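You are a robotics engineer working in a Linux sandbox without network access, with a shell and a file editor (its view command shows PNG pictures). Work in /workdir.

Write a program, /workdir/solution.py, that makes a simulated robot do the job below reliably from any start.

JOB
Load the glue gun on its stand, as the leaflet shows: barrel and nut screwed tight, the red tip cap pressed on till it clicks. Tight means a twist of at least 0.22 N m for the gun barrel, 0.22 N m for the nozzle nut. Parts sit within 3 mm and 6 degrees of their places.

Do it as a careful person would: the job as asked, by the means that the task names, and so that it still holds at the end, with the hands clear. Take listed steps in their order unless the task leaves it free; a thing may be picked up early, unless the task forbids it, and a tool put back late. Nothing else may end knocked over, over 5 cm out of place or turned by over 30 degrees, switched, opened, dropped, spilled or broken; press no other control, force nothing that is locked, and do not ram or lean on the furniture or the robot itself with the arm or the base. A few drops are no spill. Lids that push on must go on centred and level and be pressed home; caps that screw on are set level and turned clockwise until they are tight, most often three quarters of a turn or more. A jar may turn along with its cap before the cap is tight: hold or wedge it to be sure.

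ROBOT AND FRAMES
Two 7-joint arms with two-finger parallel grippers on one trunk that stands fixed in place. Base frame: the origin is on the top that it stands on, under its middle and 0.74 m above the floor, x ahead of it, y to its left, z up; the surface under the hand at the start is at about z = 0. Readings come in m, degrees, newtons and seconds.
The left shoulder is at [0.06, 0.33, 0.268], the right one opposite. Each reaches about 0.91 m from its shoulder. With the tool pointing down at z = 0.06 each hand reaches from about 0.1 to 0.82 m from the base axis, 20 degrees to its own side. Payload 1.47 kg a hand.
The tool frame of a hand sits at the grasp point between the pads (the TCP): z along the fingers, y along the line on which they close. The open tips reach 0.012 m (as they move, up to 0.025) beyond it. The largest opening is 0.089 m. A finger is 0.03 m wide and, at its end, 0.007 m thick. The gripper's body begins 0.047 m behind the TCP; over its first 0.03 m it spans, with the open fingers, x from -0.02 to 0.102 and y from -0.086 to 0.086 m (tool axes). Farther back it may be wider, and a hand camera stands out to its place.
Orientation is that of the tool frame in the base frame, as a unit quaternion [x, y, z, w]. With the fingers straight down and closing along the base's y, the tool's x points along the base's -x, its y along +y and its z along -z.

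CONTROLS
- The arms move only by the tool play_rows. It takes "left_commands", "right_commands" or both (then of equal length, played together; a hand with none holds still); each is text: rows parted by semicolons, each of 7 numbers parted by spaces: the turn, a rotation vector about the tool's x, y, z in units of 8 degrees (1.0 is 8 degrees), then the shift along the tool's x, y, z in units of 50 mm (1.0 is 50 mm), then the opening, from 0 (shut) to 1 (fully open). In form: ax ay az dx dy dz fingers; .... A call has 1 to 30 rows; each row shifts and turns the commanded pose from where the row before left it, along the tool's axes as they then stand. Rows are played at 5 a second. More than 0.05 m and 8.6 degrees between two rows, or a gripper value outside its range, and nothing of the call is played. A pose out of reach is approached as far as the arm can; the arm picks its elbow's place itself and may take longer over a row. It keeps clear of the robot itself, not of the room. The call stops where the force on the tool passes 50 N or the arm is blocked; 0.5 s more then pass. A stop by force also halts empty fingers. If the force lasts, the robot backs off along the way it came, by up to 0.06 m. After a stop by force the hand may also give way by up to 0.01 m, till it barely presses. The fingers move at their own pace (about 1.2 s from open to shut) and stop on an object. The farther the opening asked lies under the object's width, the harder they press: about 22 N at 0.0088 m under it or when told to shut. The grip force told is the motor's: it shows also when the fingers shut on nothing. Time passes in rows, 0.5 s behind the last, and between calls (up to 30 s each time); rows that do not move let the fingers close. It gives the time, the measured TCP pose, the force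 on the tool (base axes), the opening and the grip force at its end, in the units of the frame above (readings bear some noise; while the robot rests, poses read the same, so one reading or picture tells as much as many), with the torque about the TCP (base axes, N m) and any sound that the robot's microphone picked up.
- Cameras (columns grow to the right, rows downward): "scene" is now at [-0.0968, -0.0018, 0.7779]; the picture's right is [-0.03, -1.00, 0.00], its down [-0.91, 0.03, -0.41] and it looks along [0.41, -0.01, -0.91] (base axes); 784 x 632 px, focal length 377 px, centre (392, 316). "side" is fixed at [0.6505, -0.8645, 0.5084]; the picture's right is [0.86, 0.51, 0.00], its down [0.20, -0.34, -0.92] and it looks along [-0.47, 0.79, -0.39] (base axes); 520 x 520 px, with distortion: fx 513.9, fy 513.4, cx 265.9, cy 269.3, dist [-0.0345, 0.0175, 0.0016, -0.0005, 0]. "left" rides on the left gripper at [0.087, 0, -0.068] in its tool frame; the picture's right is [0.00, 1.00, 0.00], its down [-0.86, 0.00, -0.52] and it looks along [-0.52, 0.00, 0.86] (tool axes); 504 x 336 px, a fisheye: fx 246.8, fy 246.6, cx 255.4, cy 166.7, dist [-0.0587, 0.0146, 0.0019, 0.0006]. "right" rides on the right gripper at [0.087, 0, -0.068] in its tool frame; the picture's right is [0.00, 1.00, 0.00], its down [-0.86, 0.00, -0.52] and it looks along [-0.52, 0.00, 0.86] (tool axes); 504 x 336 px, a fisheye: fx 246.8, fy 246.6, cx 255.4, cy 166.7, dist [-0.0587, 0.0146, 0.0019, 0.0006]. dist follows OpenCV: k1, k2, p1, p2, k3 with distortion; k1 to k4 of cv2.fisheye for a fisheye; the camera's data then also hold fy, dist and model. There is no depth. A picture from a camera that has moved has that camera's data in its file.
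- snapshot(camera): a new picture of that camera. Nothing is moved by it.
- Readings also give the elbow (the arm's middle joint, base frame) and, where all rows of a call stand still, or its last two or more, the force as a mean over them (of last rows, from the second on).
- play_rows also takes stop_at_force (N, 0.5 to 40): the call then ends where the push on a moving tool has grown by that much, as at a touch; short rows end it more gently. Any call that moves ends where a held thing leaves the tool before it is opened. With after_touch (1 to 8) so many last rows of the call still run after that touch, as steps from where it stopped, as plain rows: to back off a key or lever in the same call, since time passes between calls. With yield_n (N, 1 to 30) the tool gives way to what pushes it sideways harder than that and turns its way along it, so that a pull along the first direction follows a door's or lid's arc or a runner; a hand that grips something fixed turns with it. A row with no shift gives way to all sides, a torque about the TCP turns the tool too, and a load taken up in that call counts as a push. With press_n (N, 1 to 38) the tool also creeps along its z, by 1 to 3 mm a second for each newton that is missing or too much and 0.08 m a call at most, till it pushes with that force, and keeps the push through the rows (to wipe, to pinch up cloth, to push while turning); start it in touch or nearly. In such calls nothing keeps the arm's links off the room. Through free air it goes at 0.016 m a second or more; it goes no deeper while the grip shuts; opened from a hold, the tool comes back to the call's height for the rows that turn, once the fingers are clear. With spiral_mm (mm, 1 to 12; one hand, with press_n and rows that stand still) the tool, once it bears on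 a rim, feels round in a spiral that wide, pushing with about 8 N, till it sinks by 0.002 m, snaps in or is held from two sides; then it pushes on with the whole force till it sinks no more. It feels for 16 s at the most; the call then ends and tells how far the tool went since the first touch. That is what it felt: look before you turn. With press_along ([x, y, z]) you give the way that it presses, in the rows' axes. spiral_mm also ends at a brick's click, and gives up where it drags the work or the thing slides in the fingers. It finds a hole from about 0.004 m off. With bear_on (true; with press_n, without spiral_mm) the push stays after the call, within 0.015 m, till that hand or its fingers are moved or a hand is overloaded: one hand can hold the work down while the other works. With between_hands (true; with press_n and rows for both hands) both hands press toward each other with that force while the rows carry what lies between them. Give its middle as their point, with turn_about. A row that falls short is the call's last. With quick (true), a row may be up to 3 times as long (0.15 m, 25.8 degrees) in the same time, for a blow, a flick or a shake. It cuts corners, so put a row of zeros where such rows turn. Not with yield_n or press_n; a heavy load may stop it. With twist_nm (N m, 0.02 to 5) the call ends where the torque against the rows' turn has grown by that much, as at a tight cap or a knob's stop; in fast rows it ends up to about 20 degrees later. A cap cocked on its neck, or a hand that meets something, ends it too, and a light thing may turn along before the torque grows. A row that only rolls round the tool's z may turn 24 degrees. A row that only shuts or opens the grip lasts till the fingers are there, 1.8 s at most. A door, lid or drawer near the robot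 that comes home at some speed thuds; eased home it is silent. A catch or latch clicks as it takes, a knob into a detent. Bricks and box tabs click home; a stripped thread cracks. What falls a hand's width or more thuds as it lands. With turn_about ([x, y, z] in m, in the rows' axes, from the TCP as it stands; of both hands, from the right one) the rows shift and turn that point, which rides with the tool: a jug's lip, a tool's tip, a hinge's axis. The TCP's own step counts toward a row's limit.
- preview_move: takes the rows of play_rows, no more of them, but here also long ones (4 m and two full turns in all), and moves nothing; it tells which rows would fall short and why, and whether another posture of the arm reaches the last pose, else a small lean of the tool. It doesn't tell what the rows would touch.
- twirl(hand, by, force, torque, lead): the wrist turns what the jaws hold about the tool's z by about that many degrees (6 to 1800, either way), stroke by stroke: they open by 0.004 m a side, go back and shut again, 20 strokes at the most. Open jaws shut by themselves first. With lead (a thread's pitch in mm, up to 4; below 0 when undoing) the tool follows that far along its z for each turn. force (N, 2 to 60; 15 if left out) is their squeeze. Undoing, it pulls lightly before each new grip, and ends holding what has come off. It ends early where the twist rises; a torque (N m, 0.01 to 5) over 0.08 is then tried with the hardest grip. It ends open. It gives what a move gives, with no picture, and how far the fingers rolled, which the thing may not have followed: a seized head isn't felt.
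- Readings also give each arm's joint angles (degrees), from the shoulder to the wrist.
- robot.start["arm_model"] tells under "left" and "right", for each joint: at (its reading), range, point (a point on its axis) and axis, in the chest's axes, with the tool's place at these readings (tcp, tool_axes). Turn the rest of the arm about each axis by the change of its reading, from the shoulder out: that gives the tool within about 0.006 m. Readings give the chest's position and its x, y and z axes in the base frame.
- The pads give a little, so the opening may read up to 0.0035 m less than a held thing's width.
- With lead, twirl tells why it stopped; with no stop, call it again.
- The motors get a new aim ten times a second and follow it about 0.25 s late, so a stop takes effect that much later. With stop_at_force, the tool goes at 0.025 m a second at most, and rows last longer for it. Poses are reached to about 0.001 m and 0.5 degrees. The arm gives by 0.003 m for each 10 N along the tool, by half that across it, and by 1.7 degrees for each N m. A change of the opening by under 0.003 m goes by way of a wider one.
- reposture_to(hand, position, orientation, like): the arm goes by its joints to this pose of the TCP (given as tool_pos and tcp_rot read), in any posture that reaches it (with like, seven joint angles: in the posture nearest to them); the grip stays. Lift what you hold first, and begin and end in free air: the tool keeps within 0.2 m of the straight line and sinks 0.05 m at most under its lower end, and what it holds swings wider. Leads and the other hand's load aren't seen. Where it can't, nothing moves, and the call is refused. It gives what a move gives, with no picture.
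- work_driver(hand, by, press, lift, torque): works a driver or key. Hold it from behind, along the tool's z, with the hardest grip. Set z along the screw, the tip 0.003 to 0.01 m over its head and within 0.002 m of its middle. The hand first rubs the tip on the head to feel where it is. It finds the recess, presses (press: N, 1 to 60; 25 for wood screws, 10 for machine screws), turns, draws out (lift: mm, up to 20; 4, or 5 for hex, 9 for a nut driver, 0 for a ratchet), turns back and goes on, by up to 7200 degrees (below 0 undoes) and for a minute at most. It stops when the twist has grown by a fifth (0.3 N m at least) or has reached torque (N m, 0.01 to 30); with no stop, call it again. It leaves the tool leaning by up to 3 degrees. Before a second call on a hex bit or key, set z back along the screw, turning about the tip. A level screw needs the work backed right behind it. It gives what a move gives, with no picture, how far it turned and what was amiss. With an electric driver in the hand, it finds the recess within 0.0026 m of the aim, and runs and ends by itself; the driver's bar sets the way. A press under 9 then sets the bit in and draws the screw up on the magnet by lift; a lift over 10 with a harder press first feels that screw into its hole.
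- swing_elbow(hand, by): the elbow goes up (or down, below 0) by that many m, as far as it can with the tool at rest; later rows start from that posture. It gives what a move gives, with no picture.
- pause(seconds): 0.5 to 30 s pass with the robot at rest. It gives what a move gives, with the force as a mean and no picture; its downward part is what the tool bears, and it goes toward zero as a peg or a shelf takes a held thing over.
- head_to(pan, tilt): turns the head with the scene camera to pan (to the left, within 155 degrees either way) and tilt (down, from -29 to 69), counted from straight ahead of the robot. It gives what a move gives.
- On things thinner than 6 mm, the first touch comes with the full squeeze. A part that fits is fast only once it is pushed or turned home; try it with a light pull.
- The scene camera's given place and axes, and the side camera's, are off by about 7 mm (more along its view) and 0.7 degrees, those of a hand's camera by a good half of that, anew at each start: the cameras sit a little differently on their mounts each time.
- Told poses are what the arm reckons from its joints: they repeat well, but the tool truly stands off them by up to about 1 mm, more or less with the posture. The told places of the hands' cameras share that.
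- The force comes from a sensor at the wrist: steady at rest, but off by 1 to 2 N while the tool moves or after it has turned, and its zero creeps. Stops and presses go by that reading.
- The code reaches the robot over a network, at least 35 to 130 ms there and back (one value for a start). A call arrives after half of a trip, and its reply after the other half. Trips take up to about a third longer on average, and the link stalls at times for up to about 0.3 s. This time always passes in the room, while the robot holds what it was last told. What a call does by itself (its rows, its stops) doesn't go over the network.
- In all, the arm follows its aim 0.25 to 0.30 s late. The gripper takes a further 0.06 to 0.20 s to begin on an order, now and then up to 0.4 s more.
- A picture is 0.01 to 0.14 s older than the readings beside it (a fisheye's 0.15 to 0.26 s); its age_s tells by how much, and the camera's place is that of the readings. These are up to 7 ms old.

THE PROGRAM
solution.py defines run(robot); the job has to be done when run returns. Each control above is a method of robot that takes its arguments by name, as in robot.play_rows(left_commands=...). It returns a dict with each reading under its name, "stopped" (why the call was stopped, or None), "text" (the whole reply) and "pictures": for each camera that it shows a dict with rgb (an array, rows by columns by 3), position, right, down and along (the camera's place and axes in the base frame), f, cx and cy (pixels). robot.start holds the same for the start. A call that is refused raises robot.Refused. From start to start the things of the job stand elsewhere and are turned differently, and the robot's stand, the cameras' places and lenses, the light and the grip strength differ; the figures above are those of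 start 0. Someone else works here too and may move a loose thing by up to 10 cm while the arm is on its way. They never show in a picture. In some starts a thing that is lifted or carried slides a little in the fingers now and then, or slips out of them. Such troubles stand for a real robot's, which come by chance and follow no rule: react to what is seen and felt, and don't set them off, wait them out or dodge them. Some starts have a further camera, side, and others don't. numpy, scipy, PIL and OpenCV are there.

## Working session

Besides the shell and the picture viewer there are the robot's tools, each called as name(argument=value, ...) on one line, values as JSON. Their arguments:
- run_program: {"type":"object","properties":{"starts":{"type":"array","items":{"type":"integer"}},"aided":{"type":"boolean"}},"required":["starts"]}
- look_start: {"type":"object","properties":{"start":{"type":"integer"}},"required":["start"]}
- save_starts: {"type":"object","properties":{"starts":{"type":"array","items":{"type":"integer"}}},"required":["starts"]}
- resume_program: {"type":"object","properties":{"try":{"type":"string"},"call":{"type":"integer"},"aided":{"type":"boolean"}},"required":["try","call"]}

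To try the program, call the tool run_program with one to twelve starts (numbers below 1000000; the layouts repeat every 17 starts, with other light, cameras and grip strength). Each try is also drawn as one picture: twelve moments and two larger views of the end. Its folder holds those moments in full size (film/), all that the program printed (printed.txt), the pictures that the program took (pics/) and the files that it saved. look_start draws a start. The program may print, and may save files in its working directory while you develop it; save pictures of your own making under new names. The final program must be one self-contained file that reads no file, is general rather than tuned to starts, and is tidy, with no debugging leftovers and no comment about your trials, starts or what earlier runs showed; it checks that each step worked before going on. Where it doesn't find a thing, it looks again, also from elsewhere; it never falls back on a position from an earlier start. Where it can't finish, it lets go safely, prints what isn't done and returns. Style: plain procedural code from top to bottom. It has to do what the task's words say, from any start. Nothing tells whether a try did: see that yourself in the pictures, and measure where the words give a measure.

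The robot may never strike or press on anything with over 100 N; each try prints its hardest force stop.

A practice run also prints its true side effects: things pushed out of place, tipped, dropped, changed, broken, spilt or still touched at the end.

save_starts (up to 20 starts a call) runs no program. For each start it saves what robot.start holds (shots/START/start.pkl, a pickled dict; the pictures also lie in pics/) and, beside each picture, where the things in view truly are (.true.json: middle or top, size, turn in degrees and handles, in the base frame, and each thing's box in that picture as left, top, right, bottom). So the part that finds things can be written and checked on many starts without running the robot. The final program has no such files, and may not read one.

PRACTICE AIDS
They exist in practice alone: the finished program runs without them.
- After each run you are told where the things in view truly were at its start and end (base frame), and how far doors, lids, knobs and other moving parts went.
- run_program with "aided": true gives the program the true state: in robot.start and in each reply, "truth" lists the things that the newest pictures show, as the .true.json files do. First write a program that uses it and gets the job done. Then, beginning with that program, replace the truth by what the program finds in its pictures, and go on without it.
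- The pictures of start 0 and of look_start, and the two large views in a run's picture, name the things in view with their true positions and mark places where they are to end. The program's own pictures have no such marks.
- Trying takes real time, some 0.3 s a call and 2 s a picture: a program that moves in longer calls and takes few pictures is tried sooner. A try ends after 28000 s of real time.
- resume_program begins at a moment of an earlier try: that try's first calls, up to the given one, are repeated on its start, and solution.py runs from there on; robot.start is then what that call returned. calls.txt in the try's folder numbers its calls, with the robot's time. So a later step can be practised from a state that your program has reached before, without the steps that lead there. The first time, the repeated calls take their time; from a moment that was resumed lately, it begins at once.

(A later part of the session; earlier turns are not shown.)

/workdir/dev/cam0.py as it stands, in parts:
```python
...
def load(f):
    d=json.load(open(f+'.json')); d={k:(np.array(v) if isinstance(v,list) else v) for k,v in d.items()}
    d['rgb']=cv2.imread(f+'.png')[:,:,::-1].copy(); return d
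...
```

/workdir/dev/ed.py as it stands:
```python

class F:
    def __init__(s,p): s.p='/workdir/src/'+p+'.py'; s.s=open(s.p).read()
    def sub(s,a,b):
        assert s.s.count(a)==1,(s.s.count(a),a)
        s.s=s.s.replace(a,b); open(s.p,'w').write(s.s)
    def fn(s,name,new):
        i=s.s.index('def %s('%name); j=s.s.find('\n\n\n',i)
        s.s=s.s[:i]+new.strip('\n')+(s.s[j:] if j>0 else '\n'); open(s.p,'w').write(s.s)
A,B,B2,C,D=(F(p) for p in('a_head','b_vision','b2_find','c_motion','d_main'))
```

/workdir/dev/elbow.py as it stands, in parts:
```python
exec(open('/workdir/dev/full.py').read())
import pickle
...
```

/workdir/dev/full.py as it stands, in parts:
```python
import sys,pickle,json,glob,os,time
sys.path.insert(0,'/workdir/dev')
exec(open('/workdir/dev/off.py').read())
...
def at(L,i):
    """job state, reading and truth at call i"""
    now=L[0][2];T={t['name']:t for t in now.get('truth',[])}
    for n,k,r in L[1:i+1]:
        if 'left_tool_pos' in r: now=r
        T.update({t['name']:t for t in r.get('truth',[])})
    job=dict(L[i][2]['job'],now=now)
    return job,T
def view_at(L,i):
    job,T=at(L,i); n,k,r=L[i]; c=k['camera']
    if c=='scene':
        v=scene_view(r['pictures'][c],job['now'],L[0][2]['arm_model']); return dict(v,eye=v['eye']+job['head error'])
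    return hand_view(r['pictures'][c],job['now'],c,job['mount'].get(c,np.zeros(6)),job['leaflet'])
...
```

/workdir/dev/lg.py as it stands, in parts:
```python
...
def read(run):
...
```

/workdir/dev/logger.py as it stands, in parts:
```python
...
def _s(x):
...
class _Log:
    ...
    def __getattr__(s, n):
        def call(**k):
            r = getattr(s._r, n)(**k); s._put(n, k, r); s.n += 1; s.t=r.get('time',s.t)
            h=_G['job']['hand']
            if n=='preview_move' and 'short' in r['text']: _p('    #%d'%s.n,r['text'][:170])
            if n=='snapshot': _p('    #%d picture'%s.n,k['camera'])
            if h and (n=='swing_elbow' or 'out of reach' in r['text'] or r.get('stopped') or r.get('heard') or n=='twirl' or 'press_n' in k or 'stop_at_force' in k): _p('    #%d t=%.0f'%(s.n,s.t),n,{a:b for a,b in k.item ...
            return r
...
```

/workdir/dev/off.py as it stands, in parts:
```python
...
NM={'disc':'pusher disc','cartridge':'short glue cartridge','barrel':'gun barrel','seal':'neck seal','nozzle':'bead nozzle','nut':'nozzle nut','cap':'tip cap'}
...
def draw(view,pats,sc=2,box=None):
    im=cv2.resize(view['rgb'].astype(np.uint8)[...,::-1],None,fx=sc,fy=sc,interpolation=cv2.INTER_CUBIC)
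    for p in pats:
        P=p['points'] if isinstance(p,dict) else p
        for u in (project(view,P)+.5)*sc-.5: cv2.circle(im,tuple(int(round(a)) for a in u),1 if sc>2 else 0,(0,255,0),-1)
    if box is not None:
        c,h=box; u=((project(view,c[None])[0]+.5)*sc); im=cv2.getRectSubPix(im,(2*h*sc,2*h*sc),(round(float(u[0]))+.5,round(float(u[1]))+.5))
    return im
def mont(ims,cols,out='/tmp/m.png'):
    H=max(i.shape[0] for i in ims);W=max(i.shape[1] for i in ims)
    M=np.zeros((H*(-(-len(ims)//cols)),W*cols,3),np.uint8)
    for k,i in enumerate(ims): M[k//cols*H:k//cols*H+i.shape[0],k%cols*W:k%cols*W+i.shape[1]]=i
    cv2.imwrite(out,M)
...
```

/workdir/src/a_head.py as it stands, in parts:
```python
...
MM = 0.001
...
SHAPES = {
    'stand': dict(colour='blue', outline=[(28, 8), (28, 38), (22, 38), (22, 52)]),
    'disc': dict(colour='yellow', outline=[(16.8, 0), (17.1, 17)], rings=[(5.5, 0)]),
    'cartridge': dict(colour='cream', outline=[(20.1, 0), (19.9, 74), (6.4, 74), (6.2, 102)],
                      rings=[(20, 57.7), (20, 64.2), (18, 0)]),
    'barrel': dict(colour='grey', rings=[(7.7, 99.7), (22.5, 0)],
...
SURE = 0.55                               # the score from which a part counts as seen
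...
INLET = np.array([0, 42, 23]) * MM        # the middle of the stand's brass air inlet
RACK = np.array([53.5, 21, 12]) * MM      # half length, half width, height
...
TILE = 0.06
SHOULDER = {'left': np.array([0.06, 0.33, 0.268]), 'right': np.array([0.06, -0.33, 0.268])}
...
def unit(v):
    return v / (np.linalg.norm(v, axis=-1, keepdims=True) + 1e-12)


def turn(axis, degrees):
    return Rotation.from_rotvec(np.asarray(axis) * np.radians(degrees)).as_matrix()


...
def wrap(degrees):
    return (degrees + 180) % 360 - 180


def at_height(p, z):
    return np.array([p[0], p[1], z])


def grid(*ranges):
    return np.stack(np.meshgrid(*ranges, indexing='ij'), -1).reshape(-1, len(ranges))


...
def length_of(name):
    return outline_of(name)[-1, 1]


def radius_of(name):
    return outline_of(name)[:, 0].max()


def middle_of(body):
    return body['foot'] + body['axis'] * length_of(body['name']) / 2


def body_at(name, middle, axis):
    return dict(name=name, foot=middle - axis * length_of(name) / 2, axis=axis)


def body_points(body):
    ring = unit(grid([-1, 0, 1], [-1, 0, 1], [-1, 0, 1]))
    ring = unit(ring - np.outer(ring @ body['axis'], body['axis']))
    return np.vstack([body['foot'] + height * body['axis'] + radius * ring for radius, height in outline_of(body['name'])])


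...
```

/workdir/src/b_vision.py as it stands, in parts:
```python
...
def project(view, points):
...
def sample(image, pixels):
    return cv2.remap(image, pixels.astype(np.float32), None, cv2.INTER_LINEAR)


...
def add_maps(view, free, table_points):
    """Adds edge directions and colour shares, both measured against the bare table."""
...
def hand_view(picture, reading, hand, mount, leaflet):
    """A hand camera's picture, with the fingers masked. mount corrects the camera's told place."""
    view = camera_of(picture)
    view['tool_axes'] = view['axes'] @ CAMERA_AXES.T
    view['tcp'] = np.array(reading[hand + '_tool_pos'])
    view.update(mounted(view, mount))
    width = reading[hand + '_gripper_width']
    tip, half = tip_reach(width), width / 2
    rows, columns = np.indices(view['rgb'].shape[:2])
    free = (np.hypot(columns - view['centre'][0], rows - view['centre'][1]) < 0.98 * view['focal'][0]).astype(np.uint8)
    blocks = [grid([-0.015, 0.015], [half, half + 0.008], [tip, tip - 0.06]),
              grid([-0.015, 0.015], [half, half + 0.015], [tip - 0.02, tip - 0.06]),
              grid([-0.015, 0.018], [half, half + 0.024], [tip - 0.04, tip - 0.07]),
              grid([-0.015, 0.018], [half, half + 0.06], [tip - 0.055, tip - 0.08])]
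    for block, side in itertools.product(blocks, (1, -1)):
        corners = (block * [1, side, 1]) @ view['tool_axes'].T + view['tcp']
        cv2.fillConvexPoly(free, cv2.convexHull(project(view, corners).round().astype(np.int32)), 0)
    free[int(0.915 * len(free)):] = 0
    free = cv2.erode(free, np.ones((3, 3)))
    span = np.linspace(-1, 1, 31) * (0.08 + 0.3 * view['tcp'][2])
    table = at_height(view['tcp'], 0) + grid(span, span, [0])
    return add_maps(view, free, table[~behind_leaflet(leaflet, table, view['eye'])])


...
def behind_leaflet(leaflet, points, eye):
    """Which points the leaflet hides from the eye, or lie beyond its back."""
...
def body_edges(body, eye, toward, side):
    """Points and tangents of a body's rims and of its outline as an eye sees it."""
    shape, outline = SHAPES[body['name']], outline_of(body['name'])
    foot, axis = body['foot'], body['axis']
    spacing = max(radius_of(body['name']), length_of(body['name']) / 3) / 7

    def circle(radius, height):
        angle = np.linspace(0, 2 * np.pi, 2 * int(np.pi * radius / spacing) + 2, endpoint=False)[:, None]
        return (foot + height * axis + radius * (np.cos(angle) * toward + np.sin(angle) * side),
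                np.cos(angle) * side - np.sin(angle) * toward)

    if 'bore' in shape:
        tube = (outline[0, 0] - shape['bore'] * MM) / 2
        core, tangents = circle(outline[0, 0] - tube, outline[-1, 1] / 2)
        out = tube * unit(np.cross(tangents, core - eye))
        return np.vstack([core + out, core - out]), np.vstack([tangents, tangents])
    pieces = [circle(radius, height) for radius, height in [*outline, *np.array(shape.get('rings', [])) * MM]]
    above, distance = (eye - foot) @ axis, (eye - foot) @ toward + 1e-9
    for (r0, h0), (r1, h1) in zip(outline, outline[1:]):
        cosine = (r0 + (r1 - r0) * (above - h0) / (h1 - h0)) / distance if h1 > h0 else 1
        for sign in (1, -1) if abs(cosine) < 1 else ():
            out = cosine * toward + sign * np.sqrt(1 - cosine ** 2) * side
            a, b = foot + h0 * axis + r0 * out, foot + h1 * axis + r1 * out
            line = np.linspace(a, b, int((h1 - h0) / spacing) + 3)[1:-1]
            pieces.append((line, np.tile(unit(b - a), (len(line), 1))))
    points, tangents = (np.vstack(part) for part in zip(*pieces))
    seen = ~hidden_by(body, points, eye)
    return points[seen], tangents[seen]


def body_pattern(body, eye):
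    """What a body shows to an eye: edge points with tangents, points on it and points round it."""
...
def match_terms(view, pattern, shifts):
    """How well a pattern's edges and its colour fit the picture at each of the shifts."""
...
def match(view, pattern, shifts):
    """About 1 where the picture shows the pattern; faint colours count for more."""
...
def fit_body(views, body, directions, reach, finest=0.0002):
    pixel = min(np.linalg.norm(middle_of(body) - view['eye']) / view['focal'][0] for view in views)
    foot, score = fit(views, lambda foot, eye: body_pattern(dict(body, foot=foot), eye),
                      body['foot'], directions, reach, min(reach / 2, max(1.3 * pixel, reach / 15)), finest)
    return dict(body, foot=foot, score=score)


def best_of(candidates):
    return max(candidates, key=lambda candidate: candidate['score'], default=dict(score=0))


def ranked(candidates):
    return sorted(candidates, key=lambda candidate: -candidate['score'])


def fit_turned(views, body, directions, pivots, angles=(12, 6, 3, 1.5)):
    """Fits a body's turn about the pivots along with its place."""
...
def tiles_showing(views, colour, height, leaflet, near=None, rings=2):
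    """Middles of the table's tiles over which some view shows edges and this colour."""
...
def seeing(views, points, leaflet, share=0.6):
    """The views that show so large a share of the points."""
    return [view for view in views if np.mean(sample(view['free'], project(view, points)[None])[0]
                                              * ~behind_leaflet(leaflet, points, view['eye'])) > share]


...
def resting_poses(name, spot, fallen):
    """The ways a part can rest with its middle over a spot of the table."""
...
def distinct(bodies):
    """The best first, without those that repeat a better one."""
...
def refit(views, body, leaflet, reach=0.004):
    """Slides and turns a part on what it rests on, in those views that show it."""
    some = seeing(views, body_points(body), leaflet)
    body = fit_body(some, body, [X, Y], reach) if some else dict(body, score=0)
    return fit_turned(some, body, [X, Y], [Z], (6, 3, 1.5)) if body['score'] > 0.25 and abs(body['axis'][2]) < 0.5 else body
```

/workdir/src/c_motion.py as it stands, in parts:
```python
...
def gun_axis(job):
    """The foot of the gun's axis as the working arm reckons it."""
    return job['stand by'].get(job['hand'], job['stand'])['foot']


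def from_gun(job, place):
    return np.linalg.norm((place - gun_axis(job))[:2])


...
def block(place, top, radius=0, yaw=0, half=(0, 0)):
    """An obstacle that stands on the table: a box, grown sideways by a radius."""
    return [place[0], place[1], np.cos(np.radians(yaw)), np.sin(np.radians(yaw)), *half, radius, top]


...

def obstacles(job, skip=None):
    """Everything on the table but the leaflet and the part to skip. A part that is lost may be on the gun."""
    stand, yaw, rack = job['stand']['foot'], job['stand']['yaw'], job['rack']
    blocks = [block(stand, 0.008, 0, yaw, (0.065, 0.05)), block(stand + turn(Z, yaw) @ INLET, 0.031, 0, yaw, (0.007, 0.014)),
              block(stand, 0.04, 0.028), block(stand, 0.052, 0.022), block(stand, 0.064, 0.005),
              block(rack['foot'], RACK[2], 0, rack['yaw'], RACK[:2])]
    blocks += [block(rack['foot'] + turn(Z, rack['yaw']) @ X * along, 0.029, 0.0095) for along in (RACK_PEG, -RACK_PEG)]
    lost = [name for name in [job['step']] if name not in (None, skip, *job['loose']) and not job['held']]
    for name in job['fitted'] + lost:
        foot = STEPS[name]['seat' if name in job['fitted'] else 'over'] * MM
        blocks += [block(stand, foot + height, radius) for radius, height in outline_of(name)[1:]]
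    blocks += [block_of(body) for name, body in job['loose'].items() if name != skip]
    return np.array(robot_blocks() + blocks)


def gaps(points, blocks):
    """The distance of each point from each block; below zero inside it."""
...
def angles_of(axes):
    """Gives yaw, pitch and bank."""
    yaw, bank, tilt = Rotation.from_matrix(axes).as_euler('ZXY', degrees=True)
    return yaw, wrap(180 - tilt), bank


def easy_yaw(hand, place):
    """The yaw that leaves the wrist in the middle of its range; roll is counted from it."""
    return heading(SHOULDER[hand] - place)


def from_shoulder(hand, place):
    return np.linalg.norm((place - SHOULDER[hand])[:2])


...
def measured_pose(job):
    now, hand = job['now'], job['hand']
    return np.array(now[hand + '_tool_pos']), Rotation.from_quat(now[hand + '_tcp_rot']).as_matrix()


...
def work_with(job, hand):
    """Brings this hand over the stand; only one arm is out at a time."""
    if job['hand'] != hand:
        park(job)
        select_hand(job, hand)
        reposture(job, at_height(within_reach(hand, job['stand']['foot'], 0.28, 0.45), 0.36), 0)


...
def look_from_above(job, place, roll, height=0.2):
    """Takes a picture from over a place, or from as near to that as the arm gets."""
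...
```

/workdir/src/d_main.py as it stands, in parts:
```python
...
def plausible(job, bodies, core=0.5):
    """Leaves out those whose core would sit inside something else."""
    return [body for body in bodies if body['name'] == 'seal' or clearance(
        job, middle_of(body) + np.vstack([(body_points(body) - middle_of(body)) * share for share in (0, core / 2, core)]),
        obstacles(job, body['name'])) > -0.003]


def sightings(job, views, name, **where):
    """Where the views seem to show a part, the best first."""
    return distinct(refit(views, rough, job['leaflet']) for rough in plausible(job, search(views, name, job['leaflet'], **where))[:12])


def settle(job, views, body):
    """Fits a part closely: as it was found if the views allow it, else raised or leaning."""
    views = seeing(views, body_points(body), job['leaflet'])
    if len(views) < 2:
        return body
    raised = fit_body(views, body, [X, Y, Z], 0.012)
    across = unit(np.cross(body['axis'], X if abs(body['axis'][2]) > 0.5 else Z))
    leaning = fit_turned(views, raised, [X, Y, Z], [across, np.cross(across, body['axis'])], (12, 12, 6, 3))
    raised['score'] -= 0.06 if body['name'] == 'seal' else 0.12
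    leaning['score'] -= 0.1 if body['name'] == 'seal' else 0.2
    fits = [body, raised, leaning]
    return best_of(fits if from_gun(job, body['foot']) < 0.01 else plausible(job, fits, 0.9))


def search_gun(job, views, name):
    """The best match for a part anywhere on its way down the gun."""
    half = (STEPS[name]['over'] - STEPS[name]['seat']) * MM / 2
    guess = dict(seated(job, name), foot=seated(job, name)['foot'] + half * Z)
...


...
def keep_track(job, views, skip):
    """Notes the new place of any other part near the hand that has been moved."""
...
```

View /tmp/m.png

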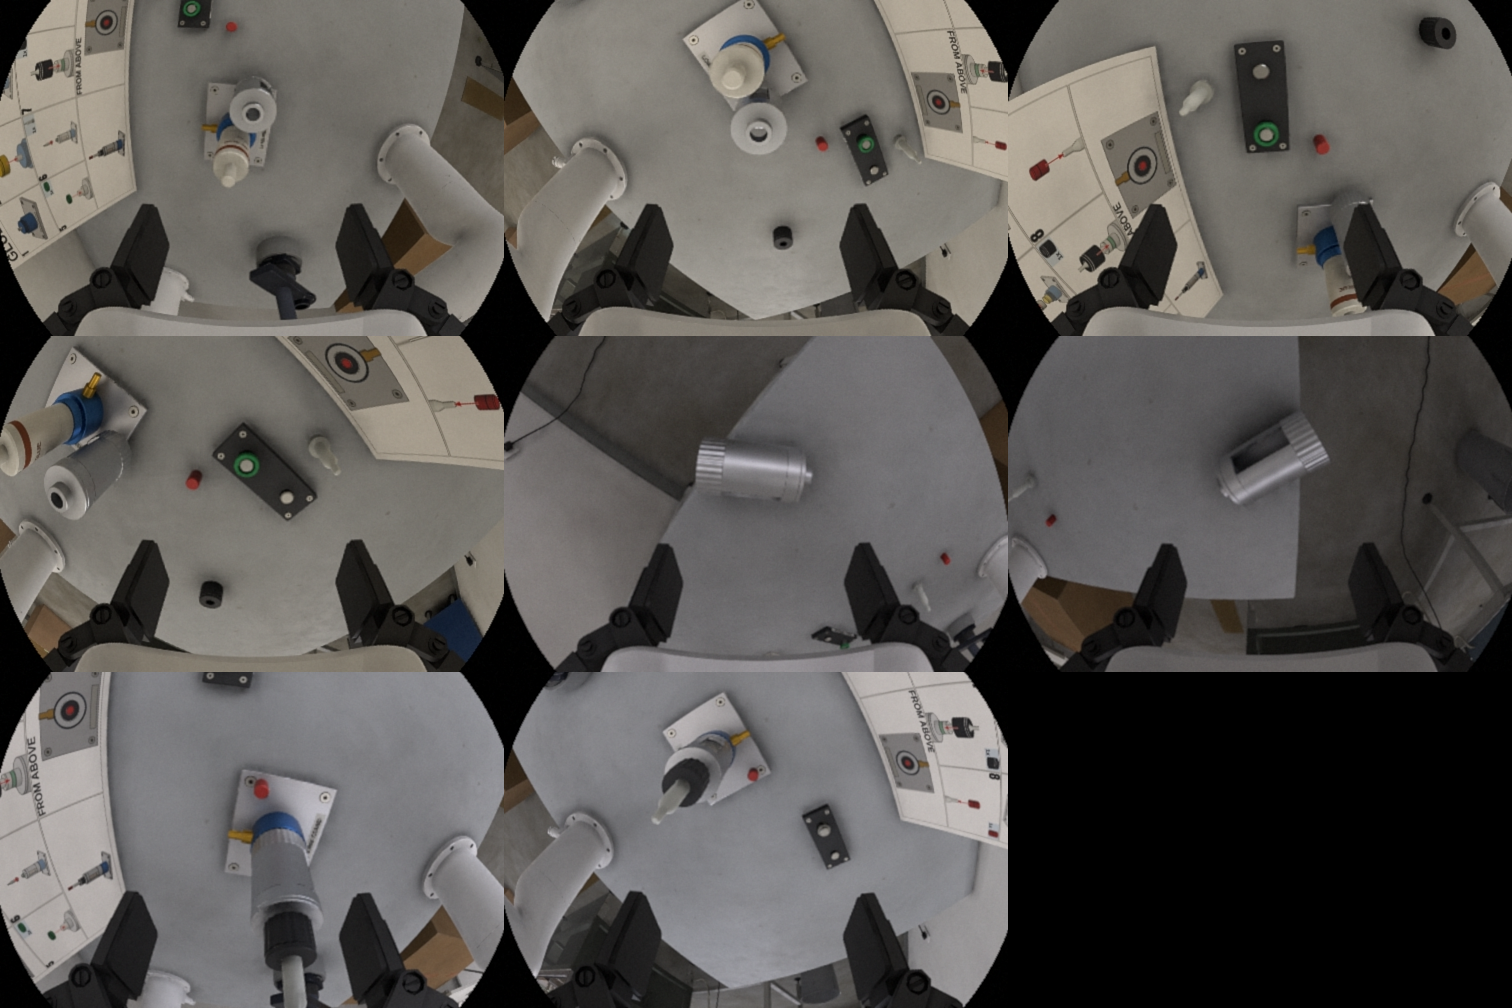

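```bash
cd /workdir && cat > /tmp/e.py <<'E'
exec(open('dev/ed.py').read())
A.sub("INLET = ","PLATE = np.array([65, 50, 8]) * MM        # the stand's foot: half length, half width, height\nINLET = ")
C.sub("""    blocks = [block(stand, 0.008, 0, yaw, (0.065, 0.05)), block(stand + turn(Z, yaw) @ INLET, 0.031, 0, yaw, (0.007, 0.014)),""",
"""    blocks = [plate_block(job), block(stand + turn(Z, yaw) @ INLET, 0.031, 0, yaw, (0.007, 0.014)),""")
C.sub("def obstacles(","""def plate_block(job):
    return block(job['stand']['foot'], PLATE[2], 0, job['stand']['yaw'], PLATE[:2])


def obstacles(""")
B.sub("""    return add_maps(view, free, table[~behind_leaflet(leaflet, table, view['eye'])])""",
"""    outward = np.linalg.norm(table - leaflet['foot'] / 2, axis=1)
    surely_table = (outward < max(0.35, np.median(outward))) & ~behind_leaflet(leaflet, table, view['eye'])
    return add_maps(view, free, table[surely_table])""")
B.fn('search','''
def search(views, name, leaflet, fallen=False, near=None, rings=2, floor=0):
    """What looks most like this part over each tile of the table, roughly fitted, the best first."""
    height = floor + (RACK[2] if name == 'seal' else radius_of(name) if fallen else 0.6 * length_of(name))
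    found = []
    for tile in tiles_showing(views, SHAPES[name]['colour'], height, leaflet, near, rings):
        some = seeing(views, tile + grid([-0.02, 0, 0.02], [-0.02, 0, 0.02], [height]), leaflet, 0.3)
        poses = [dict(body, foot=body['foot'] + floor * Z) for body in resting_poses(name, tile, fallen) if some]
        found += ranked(fit_body(some, body, [X, Y], 0.55 * TILE, finest=0.003) for body in poses)[:4]
    return distinct(body for body in found if body['score'] > 0.15)
''')
D.sub("""    if len(views) < 2:
        return body
""","""    if len(views) < 2:
        return best_of(plausible(job, [dict(body, score=min(0.75 * body['score'], SURE))], 0.9))
""")
D.sub('''"""Fits a part closely: as it was found if the views allow it, else raised or leaning."""''','''"""Fits a part closely: as it was found if the views allow it, else raised or leaning. One view alone is never sure."""''')
D.fn('inspect','''
def identify(job, views, name, place):
    """The best match for a part round a place: standing or fallen, on the table, on the stand or on the gun."""
    guesses = sightings(job, views, name, near=place)
    near, rings = (middle_of(guesses[0]), 0) if best_of(guesses)['score'] > 0.75 else (place, 2)
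    guesses += sightings(job, views, name, fallen=True, near=near, rings=rings)
    for fallen in (False, True) if from_gun(job, near) < 0.1 + rings * TILE else ():
        raised = sightings(job, views, name, fallen=fallen, near=gun_axis(job), rings=1, floor=PLATE[2])
        guesses += [body for body in raised if gaps(at_height(middle_of(body), 0)[None], [plate_block(job)]) < 0.002]
    if name == job['step'] and from_gun(job, place) < 0.05:
        guesses.append(search_gun(job, views, name))
    return best_of(settle(job, views, guess) for guess in ranked(guesses)[:5])


def inspect(job, name, place, again=True):
    """Looks at a place from two sides. Notes the part and gives True if it is anywhere near."""
    hand = job['hand']
    if not hand or from_shoulder(hand, place) > 0.68 or from_shoulder(hand, place * [1, -1, 1]) < 0.3:
        work_with(job, min(SHOULDER, key=lambda hand: from_shoulder(hand, place)))
    views = [look_from_above(job, place, roll, 0.16) for roll in (-70, 70)]
    found = identify(job, views, name, place)
    if again and found['score'] > SURE - 0.15 and np.linalg.norm((middle_of(found) - place)[:2]) > 0.04:
        return inspect(job, name, middle_of(found), False)
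    if found['score'] > SURE:
        job['loose'][name] = found
        keep_track(job, views, name)
    return found['score'] > SURE
''')
E
python3 /tmp/e.py; cat > dev/mkpairs.py <<'E'
# collects the view pairs of all inspections into dev/pairs/*.pkl
import sys
_a=sys.argv[1:]; sys.argv=sys.argv[:1]
exec(open('/workdir/dev/full.py').read())
os.makedirs('/workdir/dev/pairs',exist_ok=True)
for run in _a:
    L=read('/workdir/'+run); I=[i for i,(n,k,r) in enumerate(L) if n=='snapshot' and k['camera']!='scene']; c=0
    def roll(i):
        job,T=at(L,i); p,a=measured_pose(job); return wrap(angles_of(a)[0]-easy_yaw(job['hand'],p)),p
    for a,b in zip(I,I[1:]):
        (r0,p0),(r1,p1)=roll(a),roll(b)
        if min(abs(r0+70),abs(r0+35))<1.5 and min(abs(r1-70),abs(r1-35))<1.5:
            job,T=at(L,b); name=job['step'] or 'nozzle'; ja=at(L,a)[0]
            strip=lambda n:{k:v for k,v in n.items() if k not in('pictures','job')}
            job['now']=strip(job['now']); job.setdefault('bumps',0)
            pickle.dump(dict(job=job,name=name,T=T.get(NM[name]),place=(p0+p1)/2,shots=[(L[i][2]['pictures'][job['hand']],strip(j['now'])) for i,j in((a,ja),(b,job))]),open('/workdir/dev/pairs/%s_%s_%03d.pkl'%(name,run[5:].replace('_start','.'),b),'wb')); c+=1
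    print(run,c)
E
cat > dev/t_pairs.py <<'E'
import sys
_a=sys.argv[1:]; sys.argv=sys.argv[:1]
exec(open('/workdir/dev/full.py').read())
def pair(f):
    d=pickle.load(open(f,'rb')); job=d['job']; h=job['hand']
    return d,job,[hand_view(p,n,h,job['mount'][h],job['leaflet']) for p,n in d['shots']]
def one(f):
    d,job,views=pair(f); t=time.time(); b=identify(job,views,d['name'],d['place']); T=d['T']; c=np.array(T['centre'])
    far=np.linalg.norm((c-d['place'])[:2]); e=np.linalg.norm(middle_of(b)-c) if b['score'] else 9
    dt=abs(np.degrees(np.arccos(np.clip(b['axis'][2],-1,1)))-T['tilt']) if b['score'] else 0
    if d['name']=='seal': dt=min(dt,abs(180-np.degrees(np.arccos(np.clip(b.get('axis',Z)[2],-1,1)))-T['tilt']))
    v='ok' if e<0.004 and dt<12 and b['score']>SURE else 'FALSE' if b['score']>SURE else 'hint' if e<0.03 and b['score']>SURE-.15 else 'MISS' if far<0.15 else 'none'
    return '%s %s far %.0f err %.0f dtilt %.0f score %.2f true %s %d cpu %.0f'%(v,os.path.basename(f)[:-4],far*1000,e*1000,dt,b['score'],(c*1000).round(),T['tilt'],time.time()-t)
if _a:
    from multiprocessing import Pool
    with Pool(2) as P:
        for s in P.imap(one,_a): print(s,flush=True)
E
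export OMP_NUM_THREADS=1; python3 dev/mkpairs.py runs/012_* runs/013_* runs/015_start4 runs/020_* | tr '\n' ' '; ls dev/pairs | cut -d_ -f1 | uniq -c
```

```text
runs/012_start17 12 runs/012_start18 18 runs/012_start19 18 runs/012_start25 23 runs/012_start28 10 runs/012_start31 2 runs/013_start0 2 runs/013_start14 8 runs/013_start2 1 runs/013_start6 4 runs/015_start4 10 runs/020_start18 50 runs/020_start19 25 runs/020_start31 25 runs/020_start4 10      60 barrel
     16 cap
     33 cartridge
     38 disc
     21 nozzle
      7 nut
     43 seal
```

```bash
cd /workdir && export OMP_NUM_THREADS=1; ls dev/pairs/disc_015.4* | tail -n +4 | xargs rm; ls dev/pairs/barrel_020.18* | awk 'NR>6 && NR%3' | xargs rm; ls dev/pairs | wc -l; nohup python3 dev/t_pairs.py dev/pairs/* > /tmp/pairs1.txt 2>&1 &
sleep 570; wc -l /tmp/pairs1.txt
```

```text
184
31 /tmp/pairs1.txt
```

```bash
for i in $(seq 57); do pgrep -f t_pairs.py >/dev/null || break; sleep 10; done; cut -d' ' -f1 /tmp/pairs1.txt | sort | uniq -c; grep -v "^ok\|^none" /tmp/pairs1.txt | sed 's/  */ /g'
```

```text
      3 FALSE
      3 MISS
     11 hint
     51 none
     54 ok
hint barrel_020.18_172 far 6 err 22 dtilt 1 score 0.46 true [ 591. -606. 27.] 91 cpu 29
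hint barrel_020.18_184 far 154 err 27 dtilt 1 score 0.55 true [ 591. -606. 27.] 91 cpu 30
FALSE barrel_020.18_241 far 630 err 513 dtilt 1 score 0.66 true [ 591. -606. 27.] 91 cpu 42
hint barrel_020.18_301 far 183 err 13 dtilt 1 score 0.43 true [ 591. -606. 27.] 91 cpu 40
FALSE barrel_020.18_323 far 19 err 7 dtilt 1 score 0.56 true [ 591. -606. 27.] 91 cpu 32
hint barrel_020.18_346 far 150 err 1 dtilt 1 score 0.48 true [ 591. -606. 27.] 91 cpu 29
hint barrel_020.18_469 far 183 err 14 dtilt 1 score 0.48 true [ 591. -606. 27.] 91 cpu 41
hint barrel_020.4_202 far 157 err 1 dtilt 0 score 0.55 true [ 310. -167. 58.] 0 cpu 45
hint cap_012.28_333 far 1 err 1 dtilt 0 score 0.55 true [ 281. -114. 215.] 0 cpu 0
hint cap_020.19_427 far 206 err 4 dtilt 90 score 0.55 true [ 338. -132. 18.] 0 cpu 1
hint cap_020.19_433 far 100 err 1 dtilt 0 score 0.54 true [ 338. -132. 18.] 0 cpu 6
MISS cartridge_012.19_100 far 75 err 24 dtilt 8 score 0.34 true [ 221. -179. 23.] 98 cpu 36
MISS cartridge_012.19_108 far 5 err 17 dtilt 34 score 0.22 true [ 221. -179. 23.] 98 cpu 30
hint cartridge_012.19_146 far 228 err 18 dtilt 48 score 0.41 true [ 221. -179. 23.] 98 cpu 8
MISS cartridge_012.19_150 far 5 err 17 dtilt 38 score 0.22 true [ 221. -179. 23.] 98 cpu 28
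hint cartridge_012.25_108 far 154 err 1 dtilt 0 score 0.55 true [302. -35. 20.] 90 cpu 32
FALSE disc_020.4_061 far 2 err 2 dtilt 19 score 0.91 true [ 282. -117. 68.] 19 cpu 13
```

```bash
cd /workdir; export OMP_NUM_THREADS=1; for i in $(seq 40); do pgrep -f t_pairs.py >/dev/null || break; sleep 10; done; tail -n +123 /tmp/pairs1.txt | grep -v "^ok\|^none" | sed 's/  */ /g'; grep "^ok barrel" /tmp/pairs1.txt | cut -d' ' -f2,10 | tr '\n' ' '; cat > /tmp/a.py <<'E'
exec(open('/workdir/dev/t_pairs.py').read())
ims=[]
for f in ('barrel_020.18_172','barrel_020.18_241'):
    d,job,views=pair(f'dev/pairs/{f}.pkl'); b=identify(job,views,d['name'],d['place']); print(_s(b))
    ims+=[draw(v,[body_pattern(b,v['eye'])],2,(middle_of(b),90)) for v in views]
    print([np.round(match_terms(v,body_pattern(b,v['eye']),np.zeros((1,3))),2).ravel() for v in views])
    if '172' in f:
        for sg in (1,-1):
            t=refit(views,body_at('barrel',np.array(d['T']['centre']),sg*b['axis']),job['leaflet']); print(_s(t),[np.round(match_terms(v,body_pattern(t,v['eye']),np.zeros((1,3))),2).ravel() for v in views])
mont(ims,4)
E
python3 /tmp/a.py
```

```text
FALSE seal_012.18_196 far 4 err 1 dtilt 14 score 0.69 true [ 283. -112. 152.] 48 cpu 8
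barrel_012.18_127 0.59 barrel_012.18_131 0.71 barrel_012.18_153 0.98 barrel_012.25_169 0.89 barrel_012.28_116 0.84 barrel_013.0_099 1.02 barrel_013.14_151 0.93 barrel_020.19_156 0.83 barrel_020.31_240 0.77 barrel_020.4_195 0.75 {barrel [661.2 -610.9 27.2] axis:[-976.3 216.4 0.0] score:0.4649}
[array([0.13, 0.96, 0.83]), array([0.29, 0.89, 0.77])]
{barrel [639.9 -609.2 27.0] axis:[-970.3 241.9 0.0] score:0.4488} [array([0.15, 1.  , 0.92]), array([0.26, 1.  , 0.91])]
{barrel [538.0 -595.2 27.0] axis:[976.3 -216.4 -0.0] score:0.08133} [array([0.07, 1.  , 0.97]), array([0.01, 1.  , 0.96])]
{barrel [535.6 -64.8 27.2] axis:[-682.0 -731.4 0.0] score:0.6625}
[array([0.1 , 1.  , 0.53]), array([0.3 , 1.  , 0.89])]
```

View /tmp/m.png

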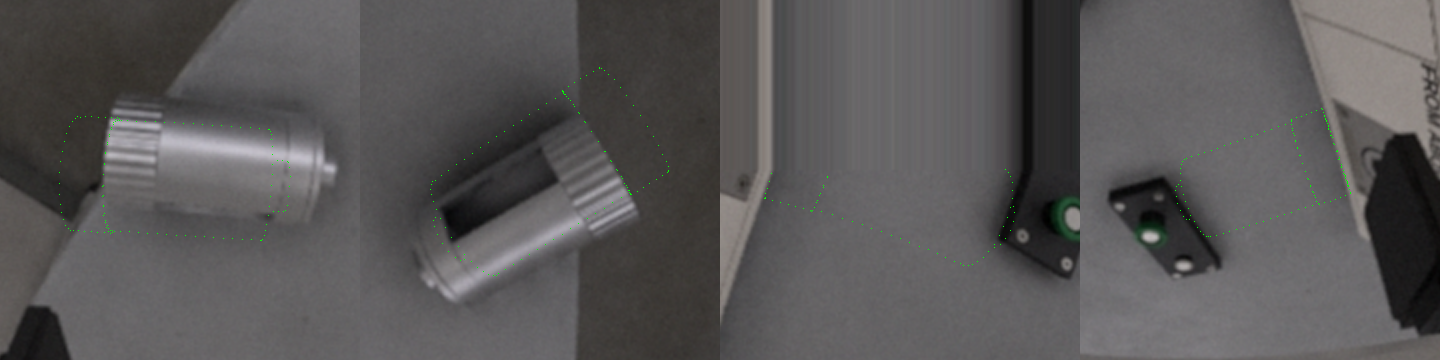

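```bash
cd /workdir; export OMP_NUM_THREADS=1; cat > /tmp/a.py <<'E'
exec(open('/workdir/dev/t_pairs.py').read())
def sd(v,b): return sample(v['light'],project(v,body_pattern(b,v['eye'])['inside'])[None]).std()
ims=[]
for f in ('barrel_020.18_172','barrel_020.18_323'):
    d,job,views=pair(f'dev/pairs/{f}.pkl'); t=body_at('barrel',np.array(d['T']['centre']),unit(np.array([-.97,.24,0])))
    for v in views:
        b=fit_turned([v],fit_body([v],t,[X,Y],0.012),[X,Y],[Z]); print(_s(v['eye']),_s(middle_of(b)),_s(b),'sd %.2f'%sd(v,b))
    b=fit_turned(views,fit_body(views,t,[X,Y,Z],0.012),[X,Y,Z],[Z]); print('both',_s(middle_of(b)),_s(b))
    ims+=[draw(v,[body_pattern(b,v['eye'])],3,(middle_of(b),65)) for v in views]
mont(ims,4)
for l in open('/tmp/pairs1.txt'):
    if l.startswith('ok barrel'):
        d,job,views=pair('dev/pairs/%s.pkl'%l.split()[1])
        if d['T']['tilt']<5: print(l.split()[1],['%.2f'%sd(v,body_at('barrel',np.array(d['T']['centre']),Z)) for v in views])
d,job,views=pair('dev/pairs/barrel_020.18_241.pkl'); print('false',sd(views[1],dict(name='barrel',foot=np.array([.5356,-.0648,.0272]),axis=np.array([-.682,-.7314,0]))))
E
python3 /tmp/a.py
```

```text
[576.0 -698.7 231.3] [591.0 -597.4 27.0] {barrel [639.4 -609.4 27.0] axis:[-970.7 240.2 0.0] score:0.352} sd 0.25
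[651.0 -545.6 234.5] [591.7 -596.3 27.0] {barrel [639.7 -609.5 27.0] axis:[-964.1 265.5 0.0] score:0.5935} sd 0.45
both [593.4 -595.2 31.9] {barrel [641.8 -607.2 31.9] axis:[-970.7 240.2 0.0] score:0.4879}
[595.3 -680.5 233.2] [589.3 -608.8 27.0] {barrel [637.4 -622.1 27.0] axis:[-964.1 265.5 0.0] score:0.4284} sd 0.22
[663.2 -525.0 233.2] [592.4 -599.5 27.0] {barrel [640.8 -611.4 27.0] axis:[-970.7 240.2 0.0] score:0.8143} sd 0.48
both [590.9 -605.6 26.5] {barrel [639.3 -617.6 26.5] axis:[-970.7 240.2 0.0] score:0.5967}
barrel_012.18_153 ['0.32', '0.42']
barrel_012.25_169 ['0.16', '0.35']
barrel_012.28_116 ['0.25', '0.32']
barrel_013.0_099 ['0.28', '0.41']
barrel_013.14_151 ['0.31', '0.25']
barrel_020.19_156 ['0.17', '0.20']
barrel_020.31_240 ['0.17', '0.18']
barrel_020.4_195 ['0.24', '0.29']
false 0.06549845
```

View /tmp/m.png

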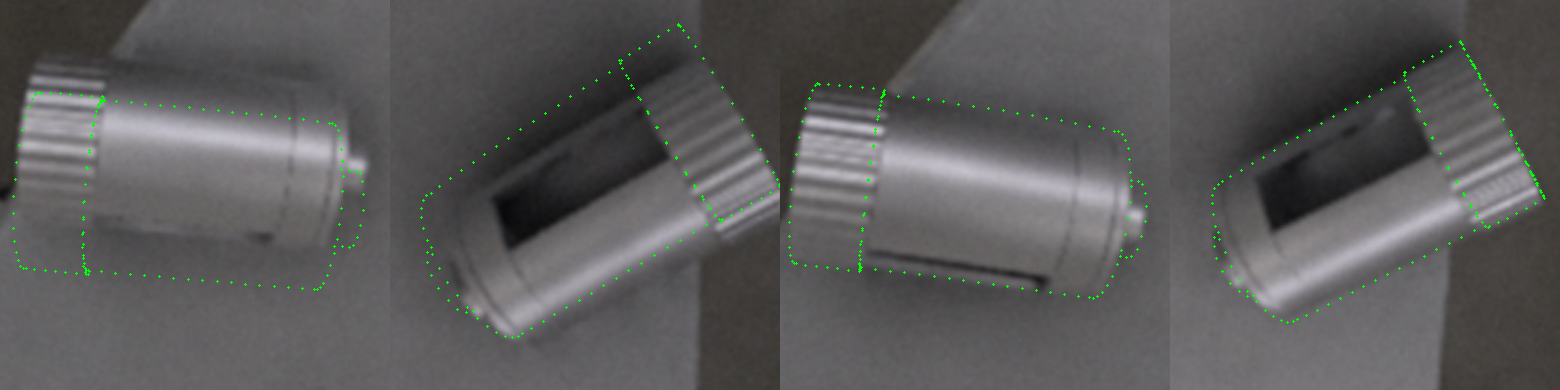

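```bash
cd /workdir; export OMP_NUM_THREADS=1; cat > dev/mkbarrel.py <<'E'
exec(open('/workdir/dev/full.py').read())
out=[]
for run in ('011_start2','012_start18','012_start25','012_start28','020_start18','020_start19','020_start31','020_start4','013_start0','013_start14','013_start6','015_start8','011_start12'):
    L=read('/workdir/runs/'+run); G={}
    fin=L[-1][2]['job']
    for i,(n,k,r) in enumerate(L):
        if n=='snapshot':
            for q in('mount','leaflet','head error'): r['job'][q]=fin[q]
            job,T=at(L,i); t=T.get('gun barrel')
            if t and not job['held'] and 'barrel' not in job['fitted'] and t['foot_top_z'][0]<0.002:
                G.setdefault((tuple(np.round(t['centre'],2)),t['tilt']>45),[]).append((i,t))
    for (c,ly),I in G.items():
        V=[]
        for i,t in I:
            pic=L[i][2]['pictures'][L[i][1]['camera']]
            if L[i][1]['camera']!='scene' and np.linalg.norm((np.array(pic['position'])-t['centre'])[:2])>0.22: continue
            v=view_at(L,i)
            if seeing([v],body_points(body_at('barrel',np.array(t['centre']),Z)),fin['leaflet'],0.85): V.append((v,np.array(t['centre'])))
        if not V: continue
        ax=Z
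        if ly: ax=max((turn(Z,y)@X for y in range(0,360,2)),key=lambda a:sum(match(v,body_pattern(body_at('barrel',m,a),v['eye']),np.zeros((1,3)))[0] for v,m in V[:8]))
        V=V[:10] if ly else V[:1]+V[1:][-3:]
        for v,m in V:
            v=dict(v,rgb=v['rgb'].astype(np.uint8),colours={k:v['colours'][k] for k in('grey','table')}); out.append((run,v,body_at('barrel',m,ax)))
        print(run,c,ly,len(V))
pickle.dump(out,open('/workdir/dev/barrel.pkl','wb'))
E
python3 dev/mkbarrel.py | sed 's/np.float64//g' | tr '\n' ';'; cat > /tmp/e.py <<'E'
exec(open('dev/ed.py').read())
B.sub("""    points, tangents = (np.vstack(part) for part in zip(*pieces))
""","""    for radius, height in np.array(shape.get('knurl', [])) * MM:
        band = circle(radius, height)[0]
        pieces.append((band, np.tile(axis, (len(band), 1))))
    points, tangents = (np.vstack(part) for part in zip(*pieces))
""")
E
python3 /tmp/e.py; cat > dev/t_barrel.py <<'E'
exec(open('/workdir/dev/full.py').read())
D_=pickle.load(open('/workdir/dev/barrel.pkl','rb'))
def ev(tag):
    R={}
    for run,v,b in D_:
        f=fit_body([v],dict(b,foot=b['foot']+[.0013,-.0017,0]),[X,Y],0.025); e=np.linalg.norm(f['foot']-b['foot'])*1000
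        R.setdefault(('head' if v['dist'] is None else 'hand','up' if b['axis'][2]>.5 else 'lying'),[]).append((e,f['score']))
    print(tag,' | '.join('%s %s n%d bad %d med %.1f sc %.2f/%.2f'%(*k,len(r),(np.array(r)[:,0]>(8 if k[0]=='head' else 3)).sum(),np.median(np.array(r)[:,0]),np.min(np.array(r)[:,1]),np.median(np.array(r)[:,1])) for k,r in sorted(R.items())))
if __name__=='__main__':
    S=SHAPES['barrel']; r0=list(S['rings'])
    # groove heights
    hs=np.arange(60,90,1.); sc=[]
    for h in hs:
        S['rings']=r0+[(26,h)]; sc.append(np.mean([match(v,body_pattern(b,v['eye']),np.zeros((1,3)))[0] for run,v,b in D_ if v['dist'] is not None]))
    print(dict(zip(hs.astype(int).tolist(),np.round(np.array(sc)*1000).astype(int).tolist())))
    S['rings']=r0; ev('base')
    for kn in ([(27.2,10)],[(27.2,6),(27.2,14)],[(27.2,4),(27.2,10),(27.2,16)]):
        S['knurl']=kn; ev('knurl%d'%len(kn))
E
python3 dev/t_barrel.py
```

```text
011_start2 ((0.19), (0.04), (0.05)) False 4;012_start18 ((0.46), (-0.08), (0.05)) False 4;012_start18 ((0.39), (-0.13), (0.03)) True 6;012_start18 ((0.2), (0.09), (0.05)) False 4;012_start25 ((0.51), (0.19), (0.05)) False 4;012_start28 ((0.22), (0.04), (0.05)) False 4;020_start18 ((0.46), (-0.08), (0.05)) False 4;020_start18 ((0.59), (-0.61), (0.03)) True 10;020_start19 ((0.19), (0.04), (0.05)) False 4;020_start31 ((0.21), (0.03), (0.05)) False 4;020_start4 ((0.16), (0.07), (0.05)) False 4;013_start0 ((0.13), (-0.16), (0.05)) False 4;013_start0 ((0.16), (0.04), (0.05)) False 4;013_start14 ((0.21), (0.03), (0.05)) False 4;013_start14 ((0.23), (-0.02), (0.05)) False 4;013_start6 ((0.37), (0.23), (0.05)) False 3;015_start8 ((0.51), (0.19), (0.05)) False 4;011_start12 ((0.48), (0.22), (0.05)) False 4;{60: 684, 61: 683, 62: 682, 63: 682, 64: 683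, 65: 683, 66: 681, 67: 680, 68: 679, 69: 682, 70: 685, 71: 689, 72: 695, 73: 701, 74: 702, 75: 701, 76: 699, 77: 693, 78: 688, 79: 686, 80: 686, 81: 690, 82: 697, 83: 707, 84: 716, 85: 722, 86: 725, 87: 740, 88: 754, 89: 789}
base hand lying n15 bad 6 med 1.9 sc 0.36/0.60 | hand up n49 bad 0 med 0.8 sc 0.82/0.98 | head lying n1 bad 0 med 4.7 sc 0.76/0.76 | head up n14 bad 1 med 2.7 sc 0.43/0.59
knurl1 hand lying n15 bad 5 med 1.5 sc 0.40/0.61 | hand up n49 bad 0 med 0.8 sc 0.76/0.91 | head lying n1 bad 0 med 4.8 sc 0.74/0.74 | head up n14 bad 1 med 2.7 sc 0.39/0.53
knurl2 hand lying n15 bad 4 med 1.4 sc 0.42/0.65 | hand up n49 bad 0 med 0.8 sc 0.69/0.84 | head lying n1 bad 0 med 4.7 sc 0.70/0.70 | head up n14 bad 1 med 2.6 sc 0.35/0.47
knurl3 hand lying n15 bad 3 med 1.2 sc 0.45/0.66 | hand up n49 bad 0 med 0.8 sc 0.63/0.77 | head lying n1 bad 0 med 5.1 sc 0.67/0.67 | head up n14 bad 2 med 3.0 sc 0.31/0.43
```

```bash
cd /workdir; export OMP_NUM_THREADS=1; cat > /tmp/e.py <<'E'
exec(open('dev/ed.py').read())
B.sub("""    for radius, height in np.array(shape.get('knurl', [])) * MM:
""","""    for radius, height in np.array(shape.get('knurl', [])) * MM if abs(above) < distance < 0.35 else ():
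""")
E
python3 /tmp/e.py; cat > /tmp/a.py <<'E'
__name__='x'
exec(open('/workdir/dev/t_barrel.py').read())
S=SHAPES['barrel']; r0=list(S['rings'])
for gr in ([],[(26,74)],[(26,74),(26,84.5)]):
  for n in (0,3,5):
    S['rings']=r0+gr; S['knurl']=[(27.2,h) for h in np.linspace(3,17,n)]; ev('g%d k%d'%(len(gr),n))
E
python3 /tmp/a.py
```

```text
g0 k0 hand lying n15 bad 6 med 1.9 sc 0.36/0.60 | hand up n49 bad 0 med 0.8 sc 0.82/0.98 | head lying n1 bad 0 med 4.7 sc 0.76/0.76 | head up n14 bad 1 med 2.7 sc 0.43/0.59
g0 k3 hand lying n15 bad 4 med 1.3 sc 0.45/0.65 | hand up n49 bad 0 med 0.8 sc 0.82/0.98 | head lying n1 bad 0 med 4.7 sc 0.76/0.76 | head up n14 bad 1 med 2.7 sc 0.43/0.59
g0 k5 hand lying n15 bad 4 med 1.3 sc 0.48/0.68 | hand up n49 bad 0 med 0.8 sc 0.82/0.98 | head lying n1 bad 0 med 4.7 sc 0.76/0.76 | head up n14 bad 1 med 2.7 sc 0.43/0.59
g1 k0 hand lying n15 bad 6 med 1.9 sc 0.30/0.54 | hand up n49 bad 0 med 0.8 sc 0.78/0.94 | head lying n1 bad 0 med 4.8 sc 0.71/0.71 | head up n14 bad 1 med 2.6 sc 0.42/0.55
g1 k3 hand lying n15 bad 4 med 1.6 sc 0.39/0.60 | hand up n49 bad 0 med 0.8 sc 0.78/0.94 | head lying n1 bad 0 med 4.8 sc 0.71/0.71 | head up n14 bad 1 med 2.6 sc 0.42/0.55
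g1 k5 hand lying n15 bad 4 med 1.6 sc 0.43/0.63 | hand up n49 bad 0 med 0.8 sc 0.78/0.94 | head lying n1 bad 0 med 4.8 sc 0.71/0.71 | head up n14 bad 1 med 2.6 sc 0.42/0.55
g2 k0 hand lying n15 bad 6 med 1.9 sc 0.26/0.51 | hand up n49 bad 0 med 0.8 sc 0.78/0.92 | head lying n1 bad 0 med 4.8 sc 0.66/0.66 | head up n14 bad 0 med 2.3 sc 0.48/0.61
g2 k3 hand lying n15 bad 3 med 1.2 sc 0.36/0.57 | hand up n49 bad 0 med 0.8 sc 0.78/0.92 | head lying n1 bad 0 med 4.8 sc 0.66/0.66 | head up n14 bad 0 med 2.3 sc 0.48/0.61
g2 k5 hand lying n15 bad 4 med 1.4 sc 0.40/0.60 | hand up n49 bad 0 med 0.8 sc 0.78/0.92 | head lying n1 bad 0 med 4.8 sc 0.66/0.66 | head up n14 bad 0 med 2.3 sc 0.48/0.61
```

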